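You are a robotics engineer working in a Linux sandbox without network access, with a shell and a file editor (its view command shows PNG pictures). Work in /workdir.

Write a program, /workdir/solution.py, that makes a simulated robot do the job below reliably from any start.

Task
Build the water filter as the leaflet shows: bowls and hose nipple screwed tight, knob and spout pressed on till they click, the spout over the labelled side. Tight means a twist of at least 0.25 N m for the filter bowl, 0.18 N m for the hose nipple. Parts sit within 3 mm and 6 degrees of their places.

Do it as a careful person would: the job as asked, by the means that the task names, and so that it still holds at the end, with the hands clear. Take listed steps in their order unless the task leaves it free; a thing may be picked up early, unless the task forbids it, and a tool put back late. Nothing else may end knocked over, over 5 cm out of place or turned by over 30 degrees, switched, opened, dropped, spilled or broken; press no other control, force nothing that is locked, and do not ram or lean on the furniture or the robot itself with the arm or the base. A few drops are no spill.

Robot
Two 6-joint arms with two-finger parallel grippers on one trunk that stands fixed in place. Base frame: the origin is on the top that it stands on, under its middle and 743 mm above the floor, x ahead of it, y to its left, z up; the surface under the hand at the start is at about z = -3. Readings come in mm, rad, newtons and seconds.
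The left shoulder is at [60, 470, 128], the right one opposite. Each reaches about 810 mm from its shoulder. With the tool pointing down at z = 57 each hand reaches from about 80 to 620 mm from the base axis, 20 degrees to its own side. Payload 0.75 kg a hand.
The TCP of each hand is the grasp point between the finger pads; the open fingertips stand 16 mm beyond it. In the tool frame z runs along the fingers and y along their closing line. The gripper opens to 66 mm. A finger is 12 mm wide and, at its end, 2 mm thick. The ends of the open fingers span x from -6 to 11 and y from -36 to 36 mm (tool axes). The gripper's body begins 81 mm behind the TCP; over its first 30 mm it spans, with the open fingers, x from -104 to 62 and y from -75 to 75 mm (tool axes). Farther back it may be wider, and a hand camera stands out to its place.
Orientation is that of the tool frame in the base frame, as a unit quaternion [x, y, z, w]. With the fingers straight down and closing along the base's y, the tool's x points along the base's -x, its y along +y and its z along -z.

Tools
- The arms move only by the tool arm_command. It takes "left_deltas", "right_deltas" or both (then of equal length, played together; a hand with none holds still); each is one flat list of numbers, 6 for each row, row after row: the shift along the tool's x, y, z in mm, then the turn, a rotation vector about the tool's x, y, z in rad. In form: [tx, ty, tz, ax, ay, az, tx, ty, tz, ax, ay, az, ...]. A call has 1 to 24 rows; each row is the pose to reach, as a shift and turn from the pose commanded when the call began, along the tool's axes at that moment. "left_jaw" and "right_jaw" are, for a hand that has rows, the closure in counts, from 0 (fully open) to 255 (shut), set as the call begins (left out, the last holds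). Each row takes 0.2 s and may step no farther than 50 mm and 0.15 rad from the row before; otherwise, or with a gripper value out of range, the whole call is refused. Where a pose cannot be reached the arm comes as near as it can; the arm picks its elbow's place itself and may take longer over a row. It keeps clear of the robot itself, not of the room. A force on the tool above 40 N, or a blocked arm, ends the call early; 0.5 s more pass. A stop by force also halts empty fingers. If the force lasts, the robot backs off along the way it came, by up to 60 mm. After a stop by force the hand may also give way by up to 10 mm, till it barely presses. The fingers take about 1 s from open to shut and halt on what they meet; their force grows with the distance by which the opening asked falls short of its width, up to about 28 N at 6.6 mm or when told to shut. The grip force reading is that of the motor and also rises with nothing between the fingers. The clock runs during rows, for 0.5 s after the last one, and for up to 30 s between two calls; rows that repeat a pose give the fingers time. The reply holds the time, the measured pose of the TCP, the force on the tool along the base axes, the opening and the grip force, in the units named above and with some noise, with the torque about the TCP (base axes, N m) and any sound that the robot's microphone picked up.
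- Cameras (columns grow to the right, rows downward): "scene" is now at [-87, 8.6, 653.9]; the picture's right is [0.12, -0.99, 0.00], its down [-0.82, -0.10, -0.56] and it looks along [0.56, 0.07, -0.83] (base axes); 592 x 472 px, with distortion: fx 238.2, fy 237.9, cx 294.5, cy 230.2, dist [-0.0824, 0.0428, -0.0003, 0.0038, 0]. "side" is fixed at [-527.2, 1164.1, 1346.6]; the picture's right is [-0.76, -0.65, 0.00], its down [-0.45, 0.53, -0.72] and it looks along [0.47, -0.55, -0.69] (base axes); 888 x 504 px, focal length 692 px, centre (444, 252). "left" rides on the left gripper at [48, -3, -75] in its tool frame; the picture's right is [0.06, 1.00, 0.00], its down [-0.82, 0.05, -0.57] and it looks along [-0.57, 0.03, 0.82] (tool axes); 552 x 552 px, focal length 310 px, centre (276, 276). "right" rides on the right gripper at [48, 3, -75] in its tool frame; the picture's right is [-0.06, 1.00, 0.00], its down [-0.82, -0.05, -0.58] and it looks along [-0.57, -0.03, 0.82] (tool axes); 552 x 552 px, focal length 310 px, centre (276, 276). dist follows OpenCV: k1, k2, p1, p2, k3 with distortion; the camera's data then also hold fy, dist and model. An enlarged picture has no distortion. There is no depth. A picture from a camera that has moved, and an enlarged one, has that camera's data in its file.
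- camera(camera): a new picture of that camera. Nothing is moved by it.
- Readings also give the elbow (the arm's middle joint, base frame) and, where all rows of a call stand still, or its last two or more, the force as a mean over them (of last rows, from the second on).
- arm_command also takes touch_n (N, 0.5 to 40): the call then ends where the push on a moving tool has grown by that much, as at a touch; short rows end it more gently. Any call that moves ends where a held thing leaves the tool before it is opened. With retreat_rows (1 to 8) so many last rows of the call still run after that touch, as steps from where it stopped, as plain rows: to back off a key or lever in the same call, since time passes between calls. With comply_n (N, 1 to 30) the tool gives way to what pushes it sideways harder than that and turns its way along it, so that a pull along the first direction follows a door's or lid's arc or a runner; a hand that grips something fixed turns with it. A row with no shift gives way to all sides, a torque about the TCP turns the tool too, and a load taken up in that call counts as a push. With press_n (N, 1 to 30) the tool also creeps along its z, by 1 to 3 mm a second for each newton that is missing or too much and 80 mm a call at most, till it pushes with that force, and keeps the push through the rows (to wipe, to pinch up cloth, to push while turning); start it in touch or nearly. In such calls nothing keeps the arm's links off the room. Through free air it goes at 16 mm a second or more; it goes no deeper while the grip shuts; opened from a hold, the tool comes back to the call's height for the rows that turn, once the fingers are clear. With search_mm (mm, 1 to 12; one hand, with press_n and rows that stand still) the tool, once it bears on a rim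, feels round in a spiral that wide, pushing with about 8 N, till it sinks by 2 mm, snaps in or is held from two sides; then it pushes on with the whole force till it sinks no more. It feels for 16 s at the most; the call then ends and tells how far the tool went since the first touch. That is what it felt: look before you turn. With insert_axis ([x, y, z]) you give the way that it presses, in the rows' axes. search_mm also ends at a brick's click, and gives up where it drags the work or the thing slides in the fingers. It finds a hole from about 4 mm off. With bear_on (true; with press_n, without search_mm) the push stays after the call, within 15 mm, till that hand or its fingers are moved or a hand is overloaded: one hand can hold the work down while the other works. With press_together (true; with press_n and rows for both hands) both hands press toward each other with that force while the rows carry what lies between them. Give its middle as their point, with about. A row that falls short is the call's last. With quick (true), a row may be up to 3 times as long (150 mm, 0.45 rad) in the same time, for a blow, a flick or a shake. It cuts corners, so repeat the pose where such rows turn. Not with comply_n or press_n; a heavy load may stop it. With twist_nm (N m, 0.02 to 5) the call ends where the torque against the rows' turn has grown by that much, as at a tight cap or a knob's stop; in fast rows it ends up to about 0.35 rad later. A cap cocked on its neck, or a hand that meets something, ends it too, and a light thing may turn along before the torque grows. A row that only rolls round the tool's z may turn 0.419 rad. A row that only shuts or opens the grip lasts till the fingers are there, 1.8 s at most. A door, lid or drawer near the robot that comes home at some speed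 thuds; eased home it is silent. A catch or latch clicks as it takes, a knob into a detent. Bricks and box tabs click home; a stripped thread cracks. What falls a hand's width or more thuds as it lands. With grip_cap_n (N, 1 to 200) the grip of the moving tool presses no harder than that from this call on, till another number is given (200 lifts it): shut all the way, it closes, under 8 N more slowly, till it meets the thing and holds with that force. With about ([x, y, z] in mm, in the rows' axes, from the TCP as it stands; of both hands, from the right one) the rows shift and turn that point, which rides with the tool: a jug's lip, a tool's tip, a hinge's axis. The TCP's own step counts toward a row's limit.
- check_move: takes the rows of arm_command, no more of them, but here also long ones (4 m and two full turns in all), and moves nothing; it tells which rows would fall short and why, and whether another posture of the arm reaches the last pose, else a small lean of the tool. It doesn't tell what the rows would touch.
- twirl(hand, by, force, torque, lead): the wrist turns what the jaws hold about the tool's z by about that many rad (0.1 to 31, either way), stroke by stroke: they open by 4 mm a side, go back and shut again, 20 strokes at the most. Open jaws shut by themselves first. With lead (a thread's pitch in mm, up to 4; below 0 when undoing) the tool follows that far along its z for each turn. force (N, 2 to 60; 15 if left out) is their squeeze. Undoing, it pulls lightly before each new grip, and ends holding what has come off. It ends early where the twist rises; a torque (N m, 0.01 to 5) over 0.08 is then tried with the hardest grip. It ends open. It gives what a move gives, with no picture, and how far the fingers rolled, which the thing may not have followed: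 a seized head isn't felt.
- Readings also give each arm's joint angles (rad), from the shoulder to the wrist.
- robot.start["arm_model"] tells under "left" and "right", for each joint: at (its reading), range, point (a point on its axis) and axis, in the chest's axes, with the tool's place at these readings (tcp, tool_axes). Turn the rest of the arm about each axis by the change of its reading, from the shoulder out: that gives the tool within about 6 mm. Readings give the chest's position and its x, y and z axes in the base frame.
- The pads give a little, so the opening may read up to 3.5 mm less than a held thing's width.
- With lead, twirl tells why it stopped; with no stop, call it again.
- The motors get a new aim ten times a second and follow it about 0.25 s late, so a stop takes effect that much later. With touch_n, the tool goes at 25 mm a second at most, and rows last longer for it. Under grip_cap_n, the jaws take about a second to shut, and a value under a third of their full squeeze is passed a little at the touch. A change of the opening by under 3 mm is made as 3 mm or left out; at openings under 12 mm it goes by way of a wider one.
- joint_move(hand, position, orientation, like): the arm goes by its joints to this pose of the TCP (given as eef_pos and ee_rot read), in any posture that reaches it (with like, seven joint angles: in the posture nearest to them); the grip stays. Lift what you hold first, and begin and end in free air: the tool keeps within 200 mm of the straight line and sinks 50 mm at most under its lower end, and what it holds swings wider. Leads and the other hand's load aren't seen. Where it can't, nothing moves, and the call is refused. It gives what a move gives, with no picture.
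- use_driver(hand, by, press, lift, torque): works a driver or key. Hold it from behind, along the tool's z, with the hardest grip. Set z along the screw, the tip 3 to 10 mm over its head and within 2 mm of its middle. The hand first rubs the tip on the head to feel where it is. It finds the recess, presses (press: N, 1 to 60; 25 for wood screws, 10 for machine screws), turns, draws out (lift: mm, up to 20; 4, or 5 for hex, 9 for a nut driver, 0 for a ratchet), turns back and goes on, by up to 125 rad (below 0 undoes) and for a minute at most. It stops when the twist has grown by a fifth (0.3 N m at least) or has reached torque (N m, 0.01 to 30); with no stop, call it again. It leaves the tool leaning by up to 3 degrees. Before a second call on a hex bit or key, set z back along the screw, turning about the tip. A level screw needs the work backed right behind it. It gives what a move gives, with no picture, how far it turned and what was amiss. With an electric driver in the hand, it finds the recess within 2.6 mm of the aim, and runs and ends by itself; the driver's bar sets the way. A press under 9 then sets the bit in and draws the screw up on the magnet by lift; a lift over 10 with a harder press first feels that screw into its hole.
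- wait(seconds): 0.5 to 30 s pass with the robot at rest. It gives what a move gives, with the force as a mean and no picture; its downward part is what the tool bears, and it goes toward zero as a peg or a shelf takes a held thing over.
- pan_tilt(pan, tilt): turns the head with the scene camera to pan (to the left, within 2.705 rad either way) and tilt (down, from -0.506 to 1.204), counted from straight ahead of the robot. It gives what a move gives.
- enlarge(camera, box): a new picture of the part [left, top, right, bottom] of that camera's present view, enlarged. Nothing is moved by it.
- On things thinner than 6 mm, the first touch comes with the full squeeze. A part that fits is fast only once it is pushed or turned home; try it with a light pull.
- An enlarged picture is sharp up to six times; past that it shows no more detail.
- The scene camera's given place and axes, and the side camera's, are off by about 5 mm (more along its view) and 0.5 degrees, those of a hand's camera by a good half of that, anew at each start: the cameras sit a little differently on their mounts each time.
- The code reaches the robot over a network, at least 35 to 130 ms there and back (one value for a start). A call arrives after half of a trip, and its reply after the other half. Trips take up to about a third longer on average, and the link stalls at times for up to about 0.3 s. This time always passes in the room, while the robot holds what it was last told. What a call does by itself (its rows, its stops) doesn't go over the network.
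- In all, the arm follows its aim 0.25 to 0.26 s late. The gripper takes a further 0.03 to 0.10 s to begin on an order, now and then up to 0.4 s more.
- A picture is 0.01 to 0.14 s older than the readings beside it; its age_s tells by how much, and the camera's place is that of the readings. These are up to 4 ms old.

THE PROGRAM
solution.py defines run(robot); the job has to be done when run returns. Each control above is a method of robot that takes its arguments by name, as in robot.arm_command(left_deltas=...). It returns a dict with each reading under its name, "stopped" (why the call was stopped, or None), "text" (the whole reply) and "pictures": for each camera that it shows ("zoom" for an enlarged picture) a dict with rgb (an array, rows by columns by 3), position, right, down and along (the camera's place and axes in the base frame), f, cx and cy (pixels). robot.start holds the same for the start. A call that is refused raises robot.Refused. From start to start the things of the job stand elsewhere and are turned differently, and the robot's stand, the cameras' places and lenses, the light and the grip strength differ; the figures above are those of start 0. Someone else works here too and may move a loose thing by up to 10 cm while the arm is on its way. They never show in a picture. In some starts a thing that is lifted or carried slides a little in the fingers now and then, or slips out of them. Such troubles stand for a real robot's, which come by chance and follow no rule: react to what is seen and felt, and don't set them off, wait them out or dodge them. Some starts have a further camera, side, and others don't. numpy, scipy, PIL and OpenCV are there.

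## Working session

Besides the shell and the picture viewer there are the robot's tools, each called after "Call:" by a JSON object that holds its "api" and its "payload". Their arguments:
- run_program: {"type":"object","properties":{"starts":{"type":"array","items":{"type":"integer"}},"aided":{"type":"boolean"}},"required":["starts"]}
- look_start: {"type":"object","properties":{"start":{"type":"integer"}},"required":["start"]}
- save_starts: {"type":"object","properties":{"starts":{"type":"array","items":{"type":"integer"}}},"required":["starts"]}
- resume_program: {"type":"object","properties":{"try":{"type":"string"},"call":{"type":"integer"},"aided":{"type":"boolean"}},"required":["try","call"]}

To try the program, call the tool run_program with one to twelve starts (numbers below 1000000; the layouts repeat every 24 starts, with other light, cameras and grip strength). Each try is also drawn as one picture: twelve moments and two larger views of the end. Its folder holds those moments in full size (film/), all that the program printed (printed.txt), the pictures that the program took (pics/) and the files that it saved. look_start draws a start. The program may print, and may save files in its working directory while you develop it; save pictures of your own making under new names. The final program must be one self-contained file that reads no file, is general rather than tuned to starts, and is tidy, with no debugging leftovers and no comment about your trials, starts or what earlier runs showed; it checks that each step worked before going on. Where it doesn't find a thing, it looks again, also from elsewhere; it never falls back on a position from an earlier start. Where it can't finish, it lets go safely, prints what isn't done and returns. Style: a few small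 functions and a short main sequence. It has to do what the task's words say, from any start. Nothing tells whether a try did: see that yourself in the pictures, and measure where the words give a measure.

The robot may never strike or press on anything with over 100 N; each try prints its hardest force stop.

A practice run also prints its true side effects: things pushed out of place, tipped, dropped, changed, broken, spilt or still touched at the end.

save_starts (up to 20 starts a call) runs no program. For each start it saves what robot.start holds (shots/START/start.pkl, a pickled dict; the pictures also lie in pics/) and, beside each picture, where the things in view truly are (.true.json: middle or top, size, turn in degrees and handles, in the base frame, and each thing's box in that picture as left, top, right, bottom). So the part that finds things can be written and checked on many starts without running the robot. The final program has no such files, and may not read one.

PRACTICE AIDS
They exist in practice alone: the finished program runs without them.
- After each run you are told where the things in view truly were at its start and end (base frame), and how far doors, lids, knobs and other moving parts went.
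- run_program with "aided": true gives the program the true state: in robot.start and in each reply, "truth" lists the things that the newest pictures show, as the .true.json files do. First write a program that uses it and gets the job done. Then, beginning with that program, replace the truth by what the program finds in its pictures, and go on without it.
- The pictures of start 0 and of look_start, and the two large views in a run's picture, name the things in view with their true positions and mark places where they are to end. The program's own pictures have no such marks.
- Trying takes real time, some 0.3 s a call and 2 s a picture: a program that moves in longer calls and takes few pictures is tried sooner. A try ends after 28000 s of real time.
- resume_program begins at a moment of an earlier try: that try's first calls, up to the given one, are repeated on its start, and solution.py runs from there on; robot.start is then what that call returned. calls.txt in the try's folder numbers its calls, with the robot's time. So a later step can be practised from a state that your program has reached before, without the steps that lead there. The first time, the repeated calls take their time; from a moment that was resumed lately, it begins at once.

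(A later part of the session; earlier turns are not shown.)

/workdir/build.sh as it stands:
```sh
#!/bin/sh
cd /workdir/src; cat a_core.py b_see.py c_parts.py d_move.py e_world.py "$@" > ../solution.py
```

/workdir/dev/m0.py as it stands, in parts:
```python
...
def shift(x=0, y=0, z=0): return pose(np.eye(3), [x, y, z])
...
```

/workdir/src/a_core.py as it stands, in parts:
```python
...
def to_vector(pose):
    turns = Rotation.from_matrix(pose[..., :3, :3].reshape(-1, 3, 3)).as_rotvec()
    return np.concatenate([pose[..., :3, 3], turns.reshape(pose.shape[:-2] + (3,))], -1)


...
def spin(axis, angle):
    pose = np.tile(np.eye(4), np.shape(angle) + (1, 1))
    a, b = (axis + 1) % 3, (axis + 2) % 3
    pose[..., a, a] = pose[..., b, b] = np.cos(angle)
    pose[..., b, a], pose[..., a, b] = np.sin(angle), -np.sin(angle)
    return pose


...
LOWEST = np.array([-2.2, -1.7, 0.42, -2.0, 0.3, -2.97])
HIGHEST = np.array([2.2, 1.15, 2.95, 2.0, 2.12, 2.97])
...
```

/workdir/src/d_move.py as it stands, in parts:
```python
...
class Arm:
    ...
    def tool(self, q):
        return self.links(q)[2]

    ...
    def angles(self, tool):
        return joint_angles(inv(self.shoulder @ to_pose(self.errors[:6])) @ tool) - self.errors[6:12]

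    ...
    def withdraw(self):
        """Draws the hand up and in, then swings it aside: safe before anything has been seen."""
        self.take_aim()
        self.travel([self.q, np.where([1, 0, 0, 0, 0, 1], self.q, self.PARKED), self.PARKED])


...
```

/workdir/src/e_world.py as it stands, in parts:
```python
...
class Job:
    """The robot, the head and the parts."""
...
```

```bash
cd /workdir && cat src/e_world.py src/z_dev.py src/x_cal.py
```

```text
# ------------------------------------------------------------------ what is where

TABLE_AREA = (40, 580, -640, 700)


@dataclass(eq=False)
class Part:
    name: str
    kind: Kind
    pose: np.ndarray = None  # None while it isn't known
    fitted: bool = False


class Job:
    """The robot, the head and the parts."""

    def __init__(self, robot):
        self.link = Link(robot)
        self.arms = [Arm(self.link, name) for name in ('left', 'right')]
        self.parts = [Part(name, kind) for name, kind in KINDS.items() for _ in range(kind.count)]
        self.scene = self.scene_pose = self.head = self.rack = self.stand = None
        self.scale = 0.96

    @property
    def table(self):
        return self.head[2, 3] - HEAD_HEIGHT * self.scale

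    def shape(self, form, colour=''):
        return Shape(PIECES[form], colour, self.scale)

    def on_head(self, x, y, z=0.0):
        return self.head @ shift(*self.scale * np.array([x, y, z]))

    def overlook(self, point, radius):
        return View(self.scene.shoot(self.scene_pose, point, radius), self.scene_pose)

    def balls(self, part):
        """Balls that fill a part, in its own axes."""
        kind = part.kind
        if kind.form == 'spout':
            balls = np.array([(*point, 7) for point in SPOUT_LINE[::3]] + [(0, 0, 7, 7), (0, 0, 26, 16)])
        else:
            size = min(kind.height, kind.radius) / 2
            balls = np.array([(*(kind.radius - size) * spoke[:2], z, size) for spoke in circle(8)
                              for z in np.linspace(size, kind.height - size, int(kind.height / 25) + 2)])
        return balls * self.scale

    def fixtures(self):
        """The head, the holders, the robot's own fixed parts, and the leaflet as a wall behind the parts."""
        s, table = self.scale, self.table
        farthest = max([470] + [part.pose[0, 3] for part in self.parts if part.pose is not None])
        solids = [Solid(shift(max(530, farthest + 40), 0, table) @ spin(Y, 0.2) @ shift(200), 0, -50, 350, (200, 900)),
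                  Solid(np.eye(4), 55, -20, 70), Solid(spin(Y, -0.2), 40, 0, 700),
                  Solid(self.on_head(-5.6, -5.5), 0, -50, 0, (63.5 * s, 223 * s))]
        posts = [(place, 39, 13.75) for place in SOCKETS] + [(place, 7.5, 20) for place in SOCKETS]
        posts += [(INLET, 11, 20), (OUTLET, 14, 18.5), (STEM, 11.5, 7), (STEM, 4, 21.6)]
        solids += [Solid(self.on_head(*place), radius * s, 0, top * s) for place, radius, top in posts]
        for arm in self.arms:
            solids += [Solid(arm.shoulder, 66, -130, 55), Solid(arm.shoulder, 108, -130, -103),
                       Solid(arm.shoulder @ shift(-50), 0, -140, -124, (175, 120))]
        if self.rack is not None:
            solids += [Solid(self.rack @ shift(y=y * s), 0, -20, 0, (120 * s, 3)) for y in (-19, 19)]
            solids += [Solid(self.rack, 0, -20, -10 * s, (122 * s, 38 * s))]
        if self.stand is not None:
            solids += [Solid(self.stand, 0, -25, -10 * s, (38 * s, 38 * s)), Solid(self.stand, 20 * s, -25, 12 * s)]
        return solids

    def clutter(self, but=None):
        solids = self.fixtures()
        for part in self.parts:
            if part is but or part.pose is None:
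                continue
            if part.kind.form == 'spout':
                s = self.scale
                solids += [Solid(part.pose, 13 * s, 0, 38 * s), Solid(part.pose, 7, 0, 150 * s),
                           Solid(part.pose @ shift(32 * s), 7, 123 * s, 178 * s, (32 * s, 0))]
            else:
                solids.append(Solid(part.pose, part.kind.radius * self.scale, 0, part.kind.height * self.scale))
        return solids

    def solids(self, but=None):
        return self.clutter(but) + [Solid(shift(z=self.table), 0, -200, 0, (2000, 2000))]

    def go(self, arm, q, part=None, held=None, berth=BERTH):
        """Brings an arm, with the part that it holds, to joint angles; the other arm makes way first."""
        for other in self.arms:
            if other is not arm and q is not Arm.PARKED:
                self.park(other)
        arm.take_aim()
        load, up = NO_LOAD, None
        if part is not None:
            balls = self.balls(part)
            load, up = np.c_[apply(held, balls[:, :3]), balls[:, 3]], held[:3, 2]
        arm.travel(route(arm, q, self.solids(part), max(arm.gap, arm.opening), load, up, berth))

    def park(self, arm):
        if abs(arm.q - Arm.PARKED).max() > 0.1:
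            self.go(arm, Arm.PARKED)


def sighting(views, shape, pose, spread, frame=None):
    """The pose, fitted to the views, and its score in the first."""
    pose, share = refine(views, shape, pose, np.array(spread), frame)
    return share * match(views[0], shape, pose[None], 0.7)[0], pose


def table_views(job):
    return [job.overlook(np.array([x, y, 40.0]), 235) for x in (190, 420) for y in (490, 180, -130, -440)]


def white_balance(job, views):
    """The gains that bring the head's plate to one light grey."""
    spots = np.array([origin(job.on_head(x, y)) for x in (-45, 45) for y in (-150, -50, 50, 150, 205)])
    colours = [view.read(view.rgb, pixel) for view in views for pixel in view.project(spots) if view.read(view.clear, pixel)]
    return np.float32(210 / np.median(colours, 0))


def find_head(job, views):
    """Places the head by its three blue sockets, and takes a first scale from the table's usual height."""
    socket = job.shape('socket', 'blue')
    rings = apart([(match(view, socket, pose[None], 1.5)[0], pose) for view in views
                   for pose in search(view, socket, 34, TABLE_AREA, 5)], 50)[:6]
    if len(rings) < 3:
        raise Trouble('the filter head is not in sight')
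    a, b, c = min(itertools.permutations([origin(pose) for _, pose in rings], 3),
                  key=lambda row: norm(row[0] + row[2] - 2 * row[1]) + abs(norm(row[0] - row[2]) - 194) / 2)
    job.scale = norm(a - c) / 202
    near = [view for view in views if view.read(view.clear, view.project(b))]
    guesses = shift(*b) @ spin(Z, np.arctan2(a[1] - c[1], a[0] - c[0]) + np.array([-0.5, 0.5]) * np.pi)
    pose, share = max((refine(near, job.shape('head'), guess, np.array([5, 5, 8, 0.01, 0.01, 0.03]), reaches=(5, 3, 2, 1))
                       for guess in guesses), key=lambda fit: fit[1])
    if share < 0.5:
        raise Trouble('the filter head is not in sight')
    eye = origin(job.scene_pose)
    stretch = (eye[2] + 4) / (eye[2] - pose[2, 3] + HEAD_HEIGHT * job.scale)
    job.scale *= stretch
    job.head = shift(*eye + stretch * (origin(pose) - eye)) @ spin(Z, np.arctan2(pose[1, 0], pose[0, 0]))
    job.scene.gain = white_balance(job, near)
    for view in views:
        view.rgb, view.layers = view.rgb * job.scene.gain, {}


def align_scene(job, views):
    """Corrects the scene camera's pose so that it sees the head where the arms have it."""
    near = [view for view in views if view.read(view.clear, view.project(origin(job.head)))]
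    seen, _ = refine(near, job.shape('head'), job.head, np.array([10, 10, 15, 0.015, 0.015, 0.02]), reaches=(5, 3, 2, 1, 1))
    job.scene_pose = job.head @ inv(seen) @ job.scene_pose
    for view in views:
        view.pose = job.scene_pose


def spout_sightings(job, views, area):
    """Where the spout may stand in its holder."""
    post, stand = job.shape('post'), job.shape('stand')
    level = job.table + STAND_HEIGHT * job.scale
    posts = apart([(match(view, post, pose[None], 1.5)[0], pose) for view in views
                   for pose in search(view, post, level, area, 3)])
    spread = np.array([2, 2, 0.7, 0.004, 0.004, 0.1])
    for _, pose in posts[:8]:
        view = max(views, key=lambda view: view.read(view.clear, view.project(
            origin(pose) + 60 * circle(12) + np.outer(np.arange(12) % 2, [0, 0, 170]))).sum())
        pose = max(pose @ spin(Z, np.arange(36) * 10 * DEG), key=lambda turned: match(view, stand, turned[None], 3)[0])
        yield sighting([view], stand, hunt(view, stand, pose, spread, pose, 3), spread)


def sightings(job, views, kind, area):
    """Scores and poses of what looks like a loose part of this kind."""
    if kind.form == 'spout':
        yield from spout_sightings(job, views, area)
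        return
    shape = job.shape(kind.form, kind.colour)
    for view, height in itertools.product(views, (0, RACK_HEIGHT) if kind.form == 'seal' else (0,)):
        for pose in search(view, shape, job.table + height * job.scale, area, kind.count + 2):
            yield sighting([view], shape, pose, [3, 3, 0.7, 0.005, 0.005, 0])


def take_stock(job, views, area=TABLE_AREA):
    """Finds the loose parts in the views; one that isn't seen keeps the place that it had."""
    loose = [part for part in job.parts if not part.fitted]
    plate = Solid(job.on_head(-5.6, -5.5), 0, -60, 0, (63 * job.scale, 223 * job.scale))
    seen = apart([(score / KINDS[name].usual, pose, name) for name in {part.name for part in loose}
                  for score, pose in sightings(job, views, KINDS[name], area) if plate.distance(origin(pose)) > 5])
    for score, pose, name in seen:
        like = [part for part in loose if part.name == name]
        if like and score > 0.52:
            part = min(like, key=lambda part: 40 if part.pose is None else norm(origin(part.pose - pose)))
            loose.remove(part)
            part.pose = pose
            if name == 'spout':
                job.stand, part.pose = pose, pose @ SPOUT_LEAN
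    racked = [origin(part.pose) for part in job.parts if part.name == 'seal' and not part.fitted
              and part.pose is not None and part.pose[2, 3] > job.table + 8]
    if len(racked) == 3:
        along = np.linalg.svd(racked - np.mean(racked, 0))[2][0]
        job.rack = shift(*np.mean(racked, 0)) @ spin(Z, np.arctan2(along[1], along[0]))


# ------------------------------------------------------------------ calibration

ERROR_SPREAD = np.r_[15, 15, 12, np.full(3, DEG), np.array([1, 1, 1, 2.5, 2.5, 2.5]) * DEG, 3, 3, 4, np.full(3, 0.4 * DEG)]


def lookouts(job, arm, points, near, far, berth):
    """Many clear postures from which the hand's camera has one of the points in the free half of its picture."""
    random = np.random.default_rng(1)
    yaw, tilt, roll, distance = random.uniform([-np.pi, 0, -np.pi, near], [np.pi, 0.7, np.pi, far], (1500, 4)).T
    q = arm.angles(shift(*random.choice(points, 1500).T) @ spin(Z, yaw) @ spin(Y, np.pi - tilt) @ spin(Z, roll)
                   @ shift(0.25 * distance - 48, 0, 75 - 0.97 * distance))
    q = q[reachable(q) & (q[:, 2] > 0.6) & (q[:, 4] > 0.6)]
    return q[clearance(arm, q, 66, job.solids()) > berth]


def telling_postures(arm, postures, count):
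    """The postures that tell the most about the arm's errors, in a handy order."""
    def slope(q):
        def camera(errors):
            return (to_pose(errors[:6]) @ frames(q + errors[6:12])[2] @ arm.bracket @ to_pose(errors[12:]))
        undo = inv(camera(np.zeros(18)))
        return jacobian(lambda x: to_vector(undo @ camera(x * ERROR_SPREAD)) / np.repeat([0.3, 0.001], 3), np.zeros(18))

    slopes = slope(postures)
    gains = np.swapaxes(slopes, 1, 2) @ slopes
    known, chosen = np.eye(18), []
    for _ in range(count):
        chosen.append(np.linalg.slogdet(known + gains)[1].argmax())
        known = known + gains[chosen[-1]]
    return sorted(postures[chosen], key=lambda q: q[5])


def measure_head(job, arm, doubt):
    """The edges of the head and of the fingers in one picture, for an arm whose errors are that much in doubt."""
    view = arm.look(origin(job.head), 1000, masked=False)
    q, tool = arm.angles(view.pose @ inv(arm.mount())), view.pose @ inv(arm.mount())
    found = {}
    for name, shape, pose, spread, slack in (('fingers', fingers(66, 28), tool, [3, 3, 3, 0.005, 0.005, 0.005], 3),
                                             ('head', job.shape('head', 'blue'), job.head, [14, 14, 14, 0.05, 0.05, 0.05], 12)):
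        spread = np.array(spread)
        pose = hunt(view, shape, pose, spread * doubt, view.pose, slack * doubt)
        pose, share = refine([view], shape, pose, spread, view.pose, (3, 2, 1.2, 0.8))
        if share > 0.5:
            found[name] = find_edges(view, shape, pose, 0.6)
        arm.mask(view)
    return [(arm, q, name, edges, job.scale) for name, edges in found.items()]


def adjust(job, records):
    """Solves for both arms' errors and for the scale, so that all recorded edges fit."""
    def adopt(x):
        job.arms[0].errors, job.arms[1].errors = x[:36].reshape(2, 18) * ERROR_SPREAD
        job.scale = records[0][4] + 0.015 * x[36]

    def misses(x):
        adopt(x)
        return np.concatenate([
            edges.misses(edges.view.pose @ inv(arm.mount())) / 0.8 if name == 'fingers' else
            edges.misses(edges.view.pose @ inv(arm.tool(q) @ arm.mount()) @ job.head
                         @ np.diag([job.scale / scale] * 3 + [1]))
            for arm, q, name, edges, scale in records])

    x = np.r_[job.arms[0].errors / ERROR_SPREAD, job.arms[1].errors / ERROR_SPREAD, (job.scale - records[0][4]) / 0.015]
    for outlier in (30, 3, 0.5):
        x = solve(misses, x, outlier, 2)
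    return np.median(abs(misses(x)))


def calibrate(job):
    """Each hand looks at the head from several sides, which tells where its fingers and its camera truly are."""
    records = []
    for arm in job.arms:
        spots = np.array([origin(job.on_head(0, y)) for y in range(-100, 101, 25)])
        views = []
        for q in telling_postures(arm, lookouts(job, arm, spots, 180, 320, 45), 8):
            job.go(arm, q, berth=45)
            found = measure_head(job, arm, 1 if len(views) < 3 else 0.4)
            views += [edges.view for _, _, name, edges, _ in found if name == 'head']
            records += found
            misfit = adjust(job, records) if records else np.inf
        if len(views) < 5 or misfit > 0.6:
            raise Trouble(f'the {arm.name} arm could not be calibrated on the head')
        arm.camera.gain = white_balance(job, views[3:])


def get_bearings(job):
    for arm in job.arms:
        arm.withdraw()
    job.link.call('pan_tilt', pan=0.12, tilt=1.0)
    picture = job.link.call('camera', camera='scene')['pictures']['scene']
    job.scene, job.scene_pose = Camera(job.link, 'scene', picture), camera_pose(picture)
    views = table_views(job)
    find_head(job, views)
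    align_scene(job, views)
    take_stock(job, views)
    calibrate(job)
    align_scene(job, views)
    take_stock(job, views)


# ---- development only
import pickle, sys, time, traceback
np.set_printoptions(precision=2, suppress=True, linewidth=200)
DEV = dict(n=0, t=0, views=[], fits=[], calls=[], truth=[], job=None)
def say(*a): print('[%d %.0fs]' % (DEV['n'], DEV['t']), *a)
_call = Link.call
def call(self, control, **kw):
    r = _call(self, control, **kw); DEV['n'] += 1; DEV['t'] = self.readings['t']
    if r.get('truth'): DEV['truth'] = r['truth']
    f = sys._getframe(1); names = []
    while f and len(names) < 6: names.append(f.f_code.co_name); f = f.f_back
    DEV['calls'].append(dict(n=DEV['n'], control=control, by=names, kw=kw, r={k: v for k, v in r.items() if k != 'pictures'}))
    news = [l for l in r['text'].split('\n') if control in ('arm_command', 'joint_move') and l and not l.startswith(('left_', 'right_', 'chest', 'head pan', 'left joints', 'right joints', 't:'))]
    if news or r.get('stopped'): say('NEWS', names[1:4], r.get('stopped'), news)
    return r
Link.call = call
_refine = refine
def refine(views, shape, pose, spread, frame=None, reaches=(2.5, 1.6, 1.0, 0.6)):
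    out = _refine(views, shape, pose, spread, frame, reaches)
    f = sys._getframe(1); names = []
    while f and len(names) < 5: names.append(f.f_code.co_name); f = f.f_back
    for v in views:
        if not hasattr(v, 'id'):
            v.id = len(DEV['views'])
            DEV['views'].append(dict(n=DEV['n'], f=v.focal, cx=v.centre[0] + .5, cy=v.centre[1] + .5, jpg=cv2.imencode('.jpg', np.clip(v.rgb * .8, 0, 255).astype(np.uint8), [1, 96, 7, 0x111111])[1]))
    DEV['fits'].append(dict(n=DEV['n'], by=names, views=[(v.id, v.pose, np.packbits(v.clear[::2, ::2]), [(form(s), p) for s, p in v.blockers]) for v in views], form=form(shape), colour=shape.colour, scale=shape.scale, start=pose, spread=spread, frame=frame, pose=out[0], share=out[1]))
    return out
def form(shape): return next((k for k, p in PIECES.items() if p is shape.pieces), 'fingers')
_init = Job.__init__
def init(self, robot): _init(self, robot); DEV['job'] = self
Job.__init__ = init
_run = run
def run(robot):
    t0 = time.time()
    try: _run(robot)
    except Exception: traceback.print_exc(file=sys.stdout)
    job = DEV.pop('job'); DEV['state'] = state(job); pickle.dump(DEV, open('log.pkl', 'wb'))
    say('real %.0f s cpu %.0f' % (time.time() - t0, time.process_time()))
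def state(job):
    return dict(head=job.head, scale=job.scale, rack=job.rack, stand=job.stand, scene_pose=job.scene_pose, errors=[a.errors for a in job.arms], brackets=[a.bracket for a in job.arms], gains=[a.camera.gain for a in job.arms] + [job.scene.gain], parts=[(p.pose, p.fitted) for p in job.parts])
def run(robot):
    job = Job(robot)
    global adjust
    _adjust = adjust
    def adjust(job, records):
        arm = records[-1][0]; before = arm.pose; m = _adjust(job, records)
        say(arm.name, [r[2] for r in records[-2:]], 'misfit %.2f' % m, 'moved', origin(arm.pose - before), 'scale %.4f' % job.scale); return m
    get_bearings(job)
    for a in job.arms: say(a.errors / np.r_[1, 1, 1, [DEG] * 9, 1, 1, 1, [DEG] * 3], a.camera.gain)
    say([(p.name[:4], None if p.pose is None else origin(p.pose).round().tolist()) for p in job.parts])
    arm = job.arms[1]; job.park(arm)
    for q in ([0, .3, 1.1, 0, 1.8, 3.0], [0, .3, 1.1, 0, 1.95, 3.0], [0, .3, 1.1, 0, 2.12, 3.0], [0, .3, 1.1, 0, 2.12, 2.2], [0, .3, 1.1, 0, 2.12, 1.6], [.9, -.5, 2.85, 0, .79, 0], [.9, -.5, 2.85, 0, .79, 1.6], [.9, -.3, 2.6, 0, 1.2, 2.9]):
        T = arm.shoulder @ frames(np.array(q))[2]; M = arm.shoulder @ frames(np.array(q) * [1, 1, 1, 1, 1, .5])[2]
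        print(q, robot.check_move(right_deltas=to_vector(inv(arm.aim) @ np.array([M, T])).ravel().tolist())['text'][:200])
```

View /workdir/start0/pics/000_scene.png

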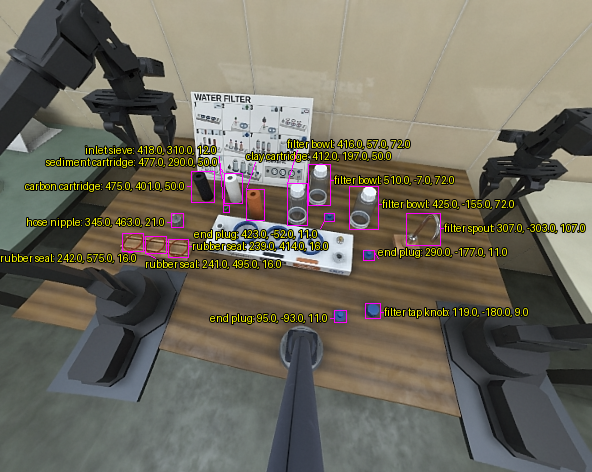

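Call:
{"api": "run_program", "payload": {"starts": [0,25,29], "aided": true}}

```text
start 0: the program ran to its end; ended at 124 s after 58 calls; force stops 0; side effects: none; picture: runs/015_start0/film.png
truly, at the start (base frame, mm): rubber seal middle [242.0, 575.0, 16.0], turned -91.0 degrees; sediment cartridge middle [477.0, 290.0, 50.0], turned -60.0 degrees; end plug middle [95.0, -93.0, 11.0], turned -56.0 degrees; rubber seal middle [241.0, 495.0, 16.0], turned -91.0 degrees; carbon cartridge middle [475.0, 401.0, 50.0], turned -105.0 degrees; end plug middle [423.0, -52.0, 11.0], turned -90.0 degrees; rubber seal middle [239.0, 414.0, 16.0], turned -91.0 degrees; clay cartridge middle [412.0, 197.0, 50.0], turned -95.0 degrees; end plug middle [290.0, -177.0, 11.0], turned -107.0 degrees; inlet sieve middle [418.0, 310.0, 12.0], turned -73.0 degrees; filter bowl middle [416.0, 57.0, 72.0], turned -60.0 degrees; filter bowl middle [510.0, -7.0, 72.0], turned -99.0 degrees; filter bowl middle [425.0, -155.0, 72.0], turned -55.0 degrees; hose nipple middle [345.0, 463.0, 21.0], turned -108.0 degrees; filter tap knob middle [119.0, -180.0, 9.0], turned -65.0 degrees; filter spout middle [307.0, -303.0, 107.0], turned -87.0 degrees
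truly, at the end (base frame, mm): rubber seal middle [242.0, 575.0, 16.0], turned -91.0 degrees; sediment cartridge middle [477.0, 290.0, 50.0], turned -60.0 degrees; end plug middle [95.0, -93.0, 11.0], turned -56.0 degrees; rubber seal middle [241.0, 495.0, 16.0], turned -91.0 degrees; carbon cartridge middle [475.0, 401.0, 50.0], turned -105.0 degrees; end plug middle [423.0, -52.0, 11.0], turned -90.0 degrees; rubber seal middle [239.0, 414.0, 16.0], turned -91.0 degrees; clay cartridge middle [412.0, 197.0, 50.0], turned -95.0 degrees; end plug middle [290.0, -177.0, 11.0], turned -107.0 degrees; inlet sieve middle [418.0, 310.0, 12.0], turned -73.0 degrees; filter bowl middle [416.0, 57.0, 72.0], turned -60.0 degrees; filter bowl middle [510.0, -7.0, 72.0], turned -99.0 degrees; filter bowl middle [425.0, -155.0, 72.0], turned -55.0 degrees; hose nipple middle [345.0, 463.0, 21.0], turned -108.0 degrees; filter tap knob middle [119.0, -180.0, 9.0], turned -65.0 degrees; filter spout middle [307.0, -303.0, 107.0], turned -87.0 degrees
-0.03 -0.39] scale 1.0007
[30 59s] left ['fingers', 'head'] misfit 0.23 moved [-0.11 -0.09 -0.15] scale 1.0002
[35 76s] right ['fingers', 'head'] misfit 0.22 moved [-3.65  4.25  0.7 ] scale 1.0002
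[37 81s] right ['fingers', 'head'] misfit 0.23 moved [-0.68 -3.11 -2.02] scale 1.0003
[39 84s] right ['fingers', 'head'] misfit 0.23 moved [-0.03 -0.14  0.26] scale 1.0002
[41 88s] right ['fingers', 'head'] misfit 0.22 moved [-1.21  0.26 -0.36] scale 1.0004
[43 92s] right ['fingers', 'head'] misfit 0.24 moved [-0.03  0.6  -1.21] scale 0.9997
[45 97s] right ['fingers', 'head'] misfit 0.24 moved [ 0.01 -0.14  0.01] scale 0.9997
[47 100s] right ['fingers', 'head'] misfit 0.24 moved [ 0.09 -0.08 -0.06] scale 0.9997
[49 105s] right ['fingers', 'head'] misfit 0.24 moved [ 0.36 -0.04  0.36] scale 0.9997
[49 105s] [ 6.82  4.84  1.42 -0.   -0.02  0.11  0.11  0.38  0.02 -1.35  2.29 -1.4  -1.03 -0.61 -0.51 -0.03 -0.01  0.09] [1.   1.02 1.02]
[49 105s] [-5.33  3.51  1.07  0.22 -0.06 -0.02 -0.02  0.39  0.24 -0.59 -0.74 -3.01  1.17 -1.09 -5.08 -0.42 -0.28  0.16] [0.94 0.9  0.89]
[49 105s] [('siev', [417.0, 312.0, -4.0]), ('nipp', [345.0, 466.0, -4.0]), ('seal', [239.0, 417.0, 13.0]), ('seal', [240.0, 498.0, 13.0]), ('seal', [241.0, 579.0, 13.0]), ('sedi', [476.0, 293.0, -4.0]), ('carb', [475.0, 405.0, -4.0]), ('clay', [411.0, 199.0, -4.0]), ('plug', [93.0, -90.0, -4.0]), ('plug', [419.0, -50.0, -4.0]), ('plug', [287.0, -174.0, -4.0]), ('bowl', [414.0, 59.0, -4.0]), ('bowl', [422.0, -153.0, -4.0]), ('bowl', [509.0, -5.0, -4.0]), ('knob', [117.0, -177.0, -4.0]), ('spou', [342.0, -303.0, 12.0])]
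[0, 0.3, 1.1, 0, 1.8, 3.0] every row is in reach
[0, 0.3, 1.1, 0, 1.95, 3.0] every row is in reach
[0, 0.3, 1.1, 0, 2.12, 3.0] every row is in reach
[0, 0.3, 1.1, 0, 2.12, 2.2] every row is in reach
[0, 0.3, 1.1, 0, 2.12, 1.6] every row is in reach
[0.9, -0.5, 2.85, 0, 0.79, 0] right hand would fall short: row 1, 2 (row 1: the arm would meet the robot's body; short by 49.0 mm and 0.122 rad; no clear posture reaches the last pose from here; it does with the tool turned by [-0
[0.9, -0.5, 2.85, 0, 0.79, 1.6] right hand would fall short: row 1, 2 (row 1: the arm would meet the robot's body; short by 105.0 mm and 0.035 rad; no clear posture reaches the last pose from here)
[0.9, -0.3, 2.6, 0, 1.2, 2.9] right hand would fall short: row 1, 2 (row 1: the arm would meet the robot's body; short by 54.0 mm and 0.105 rad; another posture of the arm reaches the last pose)
[50 124s] real 121 s cpu 45

start 25: the program ran to its end; ended at 122 s after 57 calls; force stops 0; side effects: none; picture: runs/015_start25/film.png
truly, at the start (base frame, mm): rubber seal middle [204.0, 449.0, 16.0], turned -101.0 degrees; sediment cartridge middle [445.0, 196.0, 50.0], turned -84.0 degrees; end plug middle [158.0, -170.0, 12.0], turned -129.0 degrees; rubber seal middle [190.0, 378.0, 16.0], turned -101.0 degrees; carbon cartridge middle [434.0, 345.0, 50.0], turned -87.0 degrees; end plug middle [171.0, -258.0, 12.0], turned -122.0 degrees; rubber seal middle [176.0, 307.0, 16.0], turned -101.0 degrees; clay cartridge middle [437.0, 90.0, 50.0], turned -63.0 degrees; end plug middle [332.0, -246.0, 12.0], turned -93.0 degrees; inlet sieve middle [339.0, 311.0, 13.0], turned -97.0 degrees; filter bowl middle [411.0, -118.0, 70.0], turned -98.0 degrees; filter bowl middle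 [531.0, -155.0, 70.0], turned -95.0 degrees; filter bowl middle [416.0, -238.0, 70.0], turned -122.0 degrees; hose nipple middle [461.0, 280.0, 21.0], turned -61.0 degrees; filter tap knob middle [298.0, -308.0, 10.0], turned -69.0 degrees; filter spout middle [378.0, -430.0, 104.0], turned -102.0 degrees
truly, at the end (base frame, mm): rubber seal middle [204.0, 449.0, 16.0], turned -101.0 degrees; sediment cartridge middle [445.0, 196.0, 50.0], turned -84.0 degrees; end plug middle [158.0, -170.0, 12.0], turned -129.0 degrees; rubber seal middle [190.0, 378.0, 16.0], turned -101.0 degrees; carbon cartridge middle [434.0, 345.0, 50.0], turned -87.0 degrees; end plug middle [171.0, -258.0, 12.0], turned -122.0 degrees; rubber seal middle [176.0, 307.0, 16.0], turned -101.0 degrees; clay cartridge middle [437.0, 90.0, 50.0], turned -63.0 degrees; end plug middle [332.0, -246.0, 12.0], turned -93.0 degrees; inlet sieve middle [339.0, 311.0, 13.0], turned -97.0 degrees; filter bowl middle [411.0, -118.0, 70.0], turned -98.0 degrees; filter bowl middle [531.0, -155.0, 70.0], turned -95.0 degrees; filter bowl middle [416.0, -238.0, 70.0], turned -122.0 degrees; hose nipple middle [461.0, 280.0, 21.0], turned -61.0 degrees; filter tap knob middle [298.0, -308.0, 10.0], turned -69.0 degrees; filter spout middle [378.0, -430.0, 104.0], turned -102.0 degrees
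0.21  0.02 -0.07] scale 0.9575
[30 56s] left ['fingers', 'head'] misfit 0.23 moved [-0.09  0.12 -0.06] scale 0.9575
[34 70s] right ['fingers', 'head'] misfit 0.24 moved [ 9.22 13.64 -3.31] scale 0.9575
[36 75s] right ['fingers', 'head'] misfit 0.23 moved [0.15 0.7  2.69] scale 0.9575
[38 82s] right ['fingers', 'head'] misfit 0.23 moved [ 0.25 -0.13  0.34] scale 0.9575
[40 88s] right ['fingers', 'head'] misfit 0.23 moved [0.21 0.07 0.27] scale 0.9576
[42 92s] right ['fingers', 'head'] misfit 0.23 moved [0.54 0.14 0.39] scale 0.9576
[44 97s] right ['fingers', 'head'] misfit 0.23 moved [ 0.15 -0.03 -0.07] scale 0.9576
[46 101s] right ['fingers', 'head'] misfit 0.23 moved [ 0.21 -0.06  0.03] scale 0.9577
[48 105s] right ['fingers', 'head'] misfit 0.24 moved [0.18 0.05 0.51] scale 0.9579
[48 105s] [ 9.53 12.74 -0.58 -0.11 -0.02  0.31  0.31 -0.05  0.51 -1.76 -0.65  2.44  2.27  4.59 -1.44  0.06  0.18 -0.31] [1.19 1.15 1.21]
[48 105s] [ 4.95 10.84 -0.43 -0.09  0.44  0.09  0.09 -0.11 -0.11 -0.19 -1.55 -0.85  1.37 -3.59  2.5   0.08  0.12  0.19] [1.22 1.14 1.18]
[48 105s] [('siev', [348.0, 323.0, -4.0]), ('nipp', [469.0, 292.0, -4.0]), ('seal', [185.0, 318.0, 12.0]), ('seal', [198.0, 389.0, 12.0]), ('seal', [212.0, 460.0, 12.0]), ('sedi', [454.0, 207.0, -3.0]), ('carb', [443.0, 357.0, -5.0]), ('clay', [447.0, 102.0, -4.0]), ('plug', [168.0, -160.0, -4.0]), ('plug', [181.0, -248.0, -4.0]), ('plug', [342.0, -234.0, -4.0]), ('bowl', [421.0, -107.0, -3.0]), ('bowl', [427.0, -227.0, -3.0]), ('bowl', [541.0, -144.0, -4.0]), ('knob', [309.0, -297.0, -4.0]), ('spou', [426.0, -431.0, 13.0])]
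[0, 0.3, 1.1, 0, 1.8, 3.0] every row is in reach
[0, 0.3, 1.1, 0, 1.95, 3.0] every row is in reach
[0, 0.3, 1.1, 0, 2.12, 3.0] every row is in reach
[0, 0.3, 1.1, 0, 2.12, 2.2] every row is in reach
[0, 0.3, 1.1, 0, 2.12, 1.6] every row is in reach
[0.9, -0.5, 2.85, 0, 0.79, 0] right hand would fall short: row 1, 2 (row 1: the arm would meet the robot's body; short by 47.0 mm and 0.122 rad; no clear posture reaches the last pose from here; it does with the tool turned by [-0
[0.9, -0.5, 2.85, 0, 0.79, 1.6] right hand would fall short: row 1, 2 (row 1: the arm would meet the robot's body; short by 106.0 mm and 0.017 rad; no clear posture reaches the last pose from here)
[0.9, -0.3, 2.6, 0, 1.2, 2.9] right hand would fall short: row 1, 2 (row 1: the arm would meet the robot's body; short by 55.0 mm and 0.105 rad; another posture of the arm reaches the last pose)
[49 121s] real 122 s cpu 44

start 29: the program ran to its end; ended at 119 s after 57 calls; force stops 0; side effects: none; picture: runs/015_start29/film.png
truly, at the start (base frame, mm): rubber seal middle [208.0, 581.0, 15.0], turned -93.0 degrees; sediment cartridge middle [404.0, 409.0, 45.0], turned -94.0 degrees; end plug middle [149.0, 26.0, 9.0], turned -112.0 degrees; rubber seal middle [205.0, 506.0, 15.0], turned -93.0 degrees; carbon cartridge middle [421.0, 491.0, 45.0], turned -101.0 degrees; end plug middle [236.0, -157.0, 9.0], turned -98.0 degrees; rubber seal middle [201.0, 431.0, 15.0], turned -93.0 degrees; clay cartridge middle [408.0, 276.0, 45.0], turned -70.0 degrees; end plug middle [281.0, -88.0, 9.0], turned -94.0 degrees; inlet sieve middle [394.0, 356.0, 10.0], turned -79.0 degrees; filter bowl middle [384.0, 133.0, 64.0], turned -93.0 degrees; filter bowl middle [425.0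, -22.0, 64.0], turned -116.0 degrees; filter bowl middle [516.0, -32.0, 64.0], turned -86.0 degrees; hose nipple middle [354.0, 501.0, 18.0], turned -66.0 degrees; filter tap knob middle [296.0, -163.0, 7.0], turned -53.0 degrees; filter spout middle [289.0, -279.0, 96.0], turned -62.0 degrees
truly, at the end (base frame, mm): rubber seal middle [208.0, 581.0, 15.0], turned -93.0 degrees; sediment cartridge middle [404.0, 409.0, 45.0], turned -94.0 degrees; end plug middle [149.0, 26.0, 9.0], turned -112.0 degrees; rubber seal middle [205.0, 506.0, 15.0], turned -93.0 degrees; carbon cartridge middle [421.0, 491.0, 45.0], turned -101.0 degrees; end plug middle [236.0, -157.0, 9.0], turned -98.0 degrees; rubber seal middle [201.0, 431.0, 15.0], turned -93.0 degrees; clay cartridge middle [408.0, 276.0, 45.0], turned -70.0 degrees; end plug middle [281.0, -88.0, 9.0], turned -94.0 degrees; inlet sieve middle [394.0, 356.0, 10.0], turned -79.0 degrees; filter bowl middle [384.0, 133.0, 64.0], turned -93.0 degrees; filter bowl middle [425.0, -22.0, 64.0], turned -116.0 degrees; filter bowl middle [516.0, -32.0, 64.0], turned -86.0 degrees; hose nipple middle [354.0, 501.0, 18.0], turned -66.0 degrees; filter tap knob middle [296.0, -163.0, 7.0], turned -53.0 degrees; filter spout middle [289.0, -279.0, 96.0], turned -62.0 degrees
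43  0.09  0.06] scale 0.9061
[30 59s] left ['fingers', 'head'] misfit 0.23 moved [-0.1   0.01 -0.25] scale 0.9059
[34 73s] right ['fingers', 'head'] misfit 0.22 moved [-0.45  9.47  4.  ] scale 0.9059
[36 79s] right ['fingers', 'head'] misfit 0.22 moved [ 1.23 -0.67 -2.84] scale 0.9060
[38 82s] right ['fingers', 'head'] misfit 0.22 moved [ 0.28 -0.19 -0.27] scale 0.9059
[40 85s] right ['fingers', 'head'] misfit 0.21 moved [0.71 0.39 0.39] scale 0.9055
[42 89s] right ['fingers', 'head'] misfit 0.23 moved [ 0.03 -0.07 -0.13] scale 0.9057
[44 94s] right ['fingers', 'head'] misfit 0.23 moved [ 0.12 -0.08  0.05] scale 0.9059
[46 96s] right ['fingers', 'head'] misfit 0.23 moved [ 0.05 -0.04 -0.12] scale 0.9059
[48 100s] right ['fingers', 'head'] misfit 0.23 moved [ 0.16 -0.04  0.34] scale 0.9061
[48 100s] [10.19  8.47  1.4  -0.   -0.09  0.12  0.12  0.46 -0.09 -1.08  1.4  -0.58  2.57  1.95  1.42 -0.08  0.09  0.05] [1.02 0.95 0.99]
[48 100s] [ 2.42  5.92  0.59  0.14  0.56  0.02  0.02 -0.25 -0.16  0.34 -0.96  0.87 -2.91  0.84  6.18 -0.08 -0.39  0.25] [0.97 0.95 0.98]
[48 100s] [('siev', [398.0, 363.0, -3.0]), ('nipp', [359.0, 508.0, -4.0]), ('seal', [207.0, 439.0, 12.0]), ('seal', [214.0, 590.0, 12.0]), ('seal', [210.0, 514.0, 12.0]), ('sedi', [409.0, 417.0, -3.0]), ('carb', [426.0, 499.0, -4.0]), ('clay', [413.0, 284.0, -4.0]), ('plug', [154.0, 33.0, -4.0]), ('plug', [285.0, -80.0, -4.0]), ('plug', [241.0, -149.0, -3.0]), ('bowl', [430.0, -14.0, -4.0]), ('bowl', [389.0, 141.0, -3.0]), ('bowl', [521.0, -24.0, -4.0]), ('knob', [302.0, -155.0, -4.0]), ('spou', [326.0, -261.0, 12.0])]
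[0, 0.3, 1.1, 0, 1.8, 3.0] every row is in reach
[0, 0.3, 1.1, 0, 1.95, 3.0] every row is in reach
[0, 0.3, 1.1, 0, 2.12, 3.0] every row is in reach
[0, 0.3, 1.1, 0, 2.12, 2.2] every row is in reach
[0, 0.3, 1.1, 0, 2.12, 1.6] every row is in reach
[0.9, -0.5, 2.85, 0, 0.79, 0] right hand would fall short: row 1, 2 (row 1: the arm would meet the robot's body; short by 51.0 mm and 0.122 rad; no clear posture reaches the last pose from here; it does with the tool turned by [-0
[0.9, -0.5, 2.85, 0, 0.79, 1.6] right hand would fall short: row 1, 2 (row 1: the arm would meet the robot's body; short by 105.0 mm and 0.017 rad; no clear posture reaches the last pose from here)
[0.9, -0.3, 2.6, 0, 1.2, 2.9] right hand would fall short: row 1, 2 (row 1: the arm would meet the robot's body; short by 54.0 mm and 0.105 rad; another posture of the arm reaches the last pose)
[49 118s] real 112 s cpu 43
```

```bash
cd /workdir
cat > src/x_probe.py <<'EOF'
def run(robot):
    job = Job(robot)
    for a in job.arms: a.withdraw()
    arm = job.arms[1]
    rnd = np.random.default_rng(5)
    out = []
    import pickle, time
    t0 = time.time()
    while len(out) < 330 and time.time() - t0 < 420:
        if len(out) % 3:
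            r, az = rnd.uniform(100, 230), rnd.uniform(0, 1.5)
            p = np.array([60 + r * np.cos(az), -470 + r * np.sin(az), rnd.uniform(5, 70)])
        else:
            r, az = rnd.uniform(70, 190), rnd.uniform(-1.3, .6)
            p = np.array([r * np.cos(az), r * np.sin(az), rnd.uniform(5, 120)])
        a = rnd.uniform(-np.pi, np.pi)
        T = shift(*p) @ spin(Z, a) @ spin(Y, np.pi - rnd.uniform(0, .7)) @ spin(Z, rnd.uniform(-np.pi, np.pi))
        q = arm.angles(T)
        if not ((q > LOWEST) & (q < HIGHEST)).all(): continue
        up = arm.angles(shift(z=90) @ T)
        rows = arm.tool(np.array([(arm.q + up) / 2, up, q]))
        try: text = robot.check_move(right_deltas=to_vector(inv(arm.aim) @ rows).ravel().tolist())['text']
        except robot.Refused as e: text = 'refused ' + str(e)
        out.append((q, text))
    pickle.dump(out, open('probe.pkl', 'wb'))
    print(len(out), sum('every' in t for _, t in out))
EOF
./build.sh x_probe.py
```

```text
(no output)
```

Call:
{"api": "run_program", "payload": {"starts": [0], "aided": true}}

```text
start 0: the program ran to its end; ended at 26 s after 334 calls; force stops 0; side effects: none; picture: runs/016_start0/film.png
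truly, at the start (base frame, mm): rubber seal middle [242.0, 575.0, 16.0], turned -91.0 degrees; sediment cartridge middle [477.0, 290.0, 50.0], turned -60.0 degrees; end plug middle [95.0, -93.0, 11.0], turned -56.0 degrees; rubber seal middle [241.0, 495.0, 16.0], turned -91.0 degrees; carbon cartridge middle [475.0, 401.0, 50.0], turned -105.0 degrees; end plug middle [423.0, -52.0, 11.0], turned -90.0 degrees; rubber seal middle [239.0, 414.0, 16.0], turned -91.0 degrees; clay cartridge middle [412.0, 197.0, 50.0], turned -95.0 degrees; end plug middle [290.0, -177.0, 11.0], turned -107.0 degrees; inlet sieve middle [418.0, 310.0, 12.0], turned -73.0 degrees; filter bowl middle [416.0, 57.0, 72.0], turned -60.0 degrees; filter bowl middle [510.0, -7.0, 72.0], turned -99.0 degrees; filter bowl middle [425.0, -155.0, 72.0], turned -55.0 degrees; hose nipple middle [345.0, 463.0, 21.0], turned -108.0 degrees; filter tap knob middle [119.0, -180.0, 9.0], turned -65.0 degrees; filter spout middle [307.0, -303.0, 107.0], turned -87.0 degrees
truly, at the end (base frame, mm): rubber seal middle [242.0, 575.0, 16.0], turned -91.0 degrees; sediment cartridge middle [477.0, 290.0, 50.0], turned -60.0 degrees; end plug middle [95.0, -93.0, 11.0], turned -56.0 degrees; rubber seal middle [241.0, 495.0, 16.0], turned -91.0 degrees; carbon cartridge middle [475.0, 401.0, 50.0], turned -105.0 degrees; end plug middle [423.0, -52.0, 11.0], turned -90.0 degrees; rubber seal middle [239.0, 414.0, 16.0], turned -91.0 degrees; clay cartridge middle [412.0, 197.0, 50.0], turned -95.0 degrees; end plug middle [290.0, -177.0, 11.0], turned -107.0 degrees; inlet sieve middle [418.0, 310.0, 12.0], turned -73.0 degrees; filter bowl middle [416.0, 57.0, 72.0], turned -60.0 degrees; filter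 bowl middle [510.0, -7.0, 72.0], turned -99.0 degrees; filter bowl middle [425.0, -155.0, 72.0], turned -55.0 degrees; hose nipple middle [345.0, 463.0, 21.0], turned -108.0 degrees; filter tap knob middle [119.0, -180.0, 9.0], turned -65.0 degrees; filter spout middle [307.0, -303.0, 107.0], turned -87.0 degrees
330 179
```

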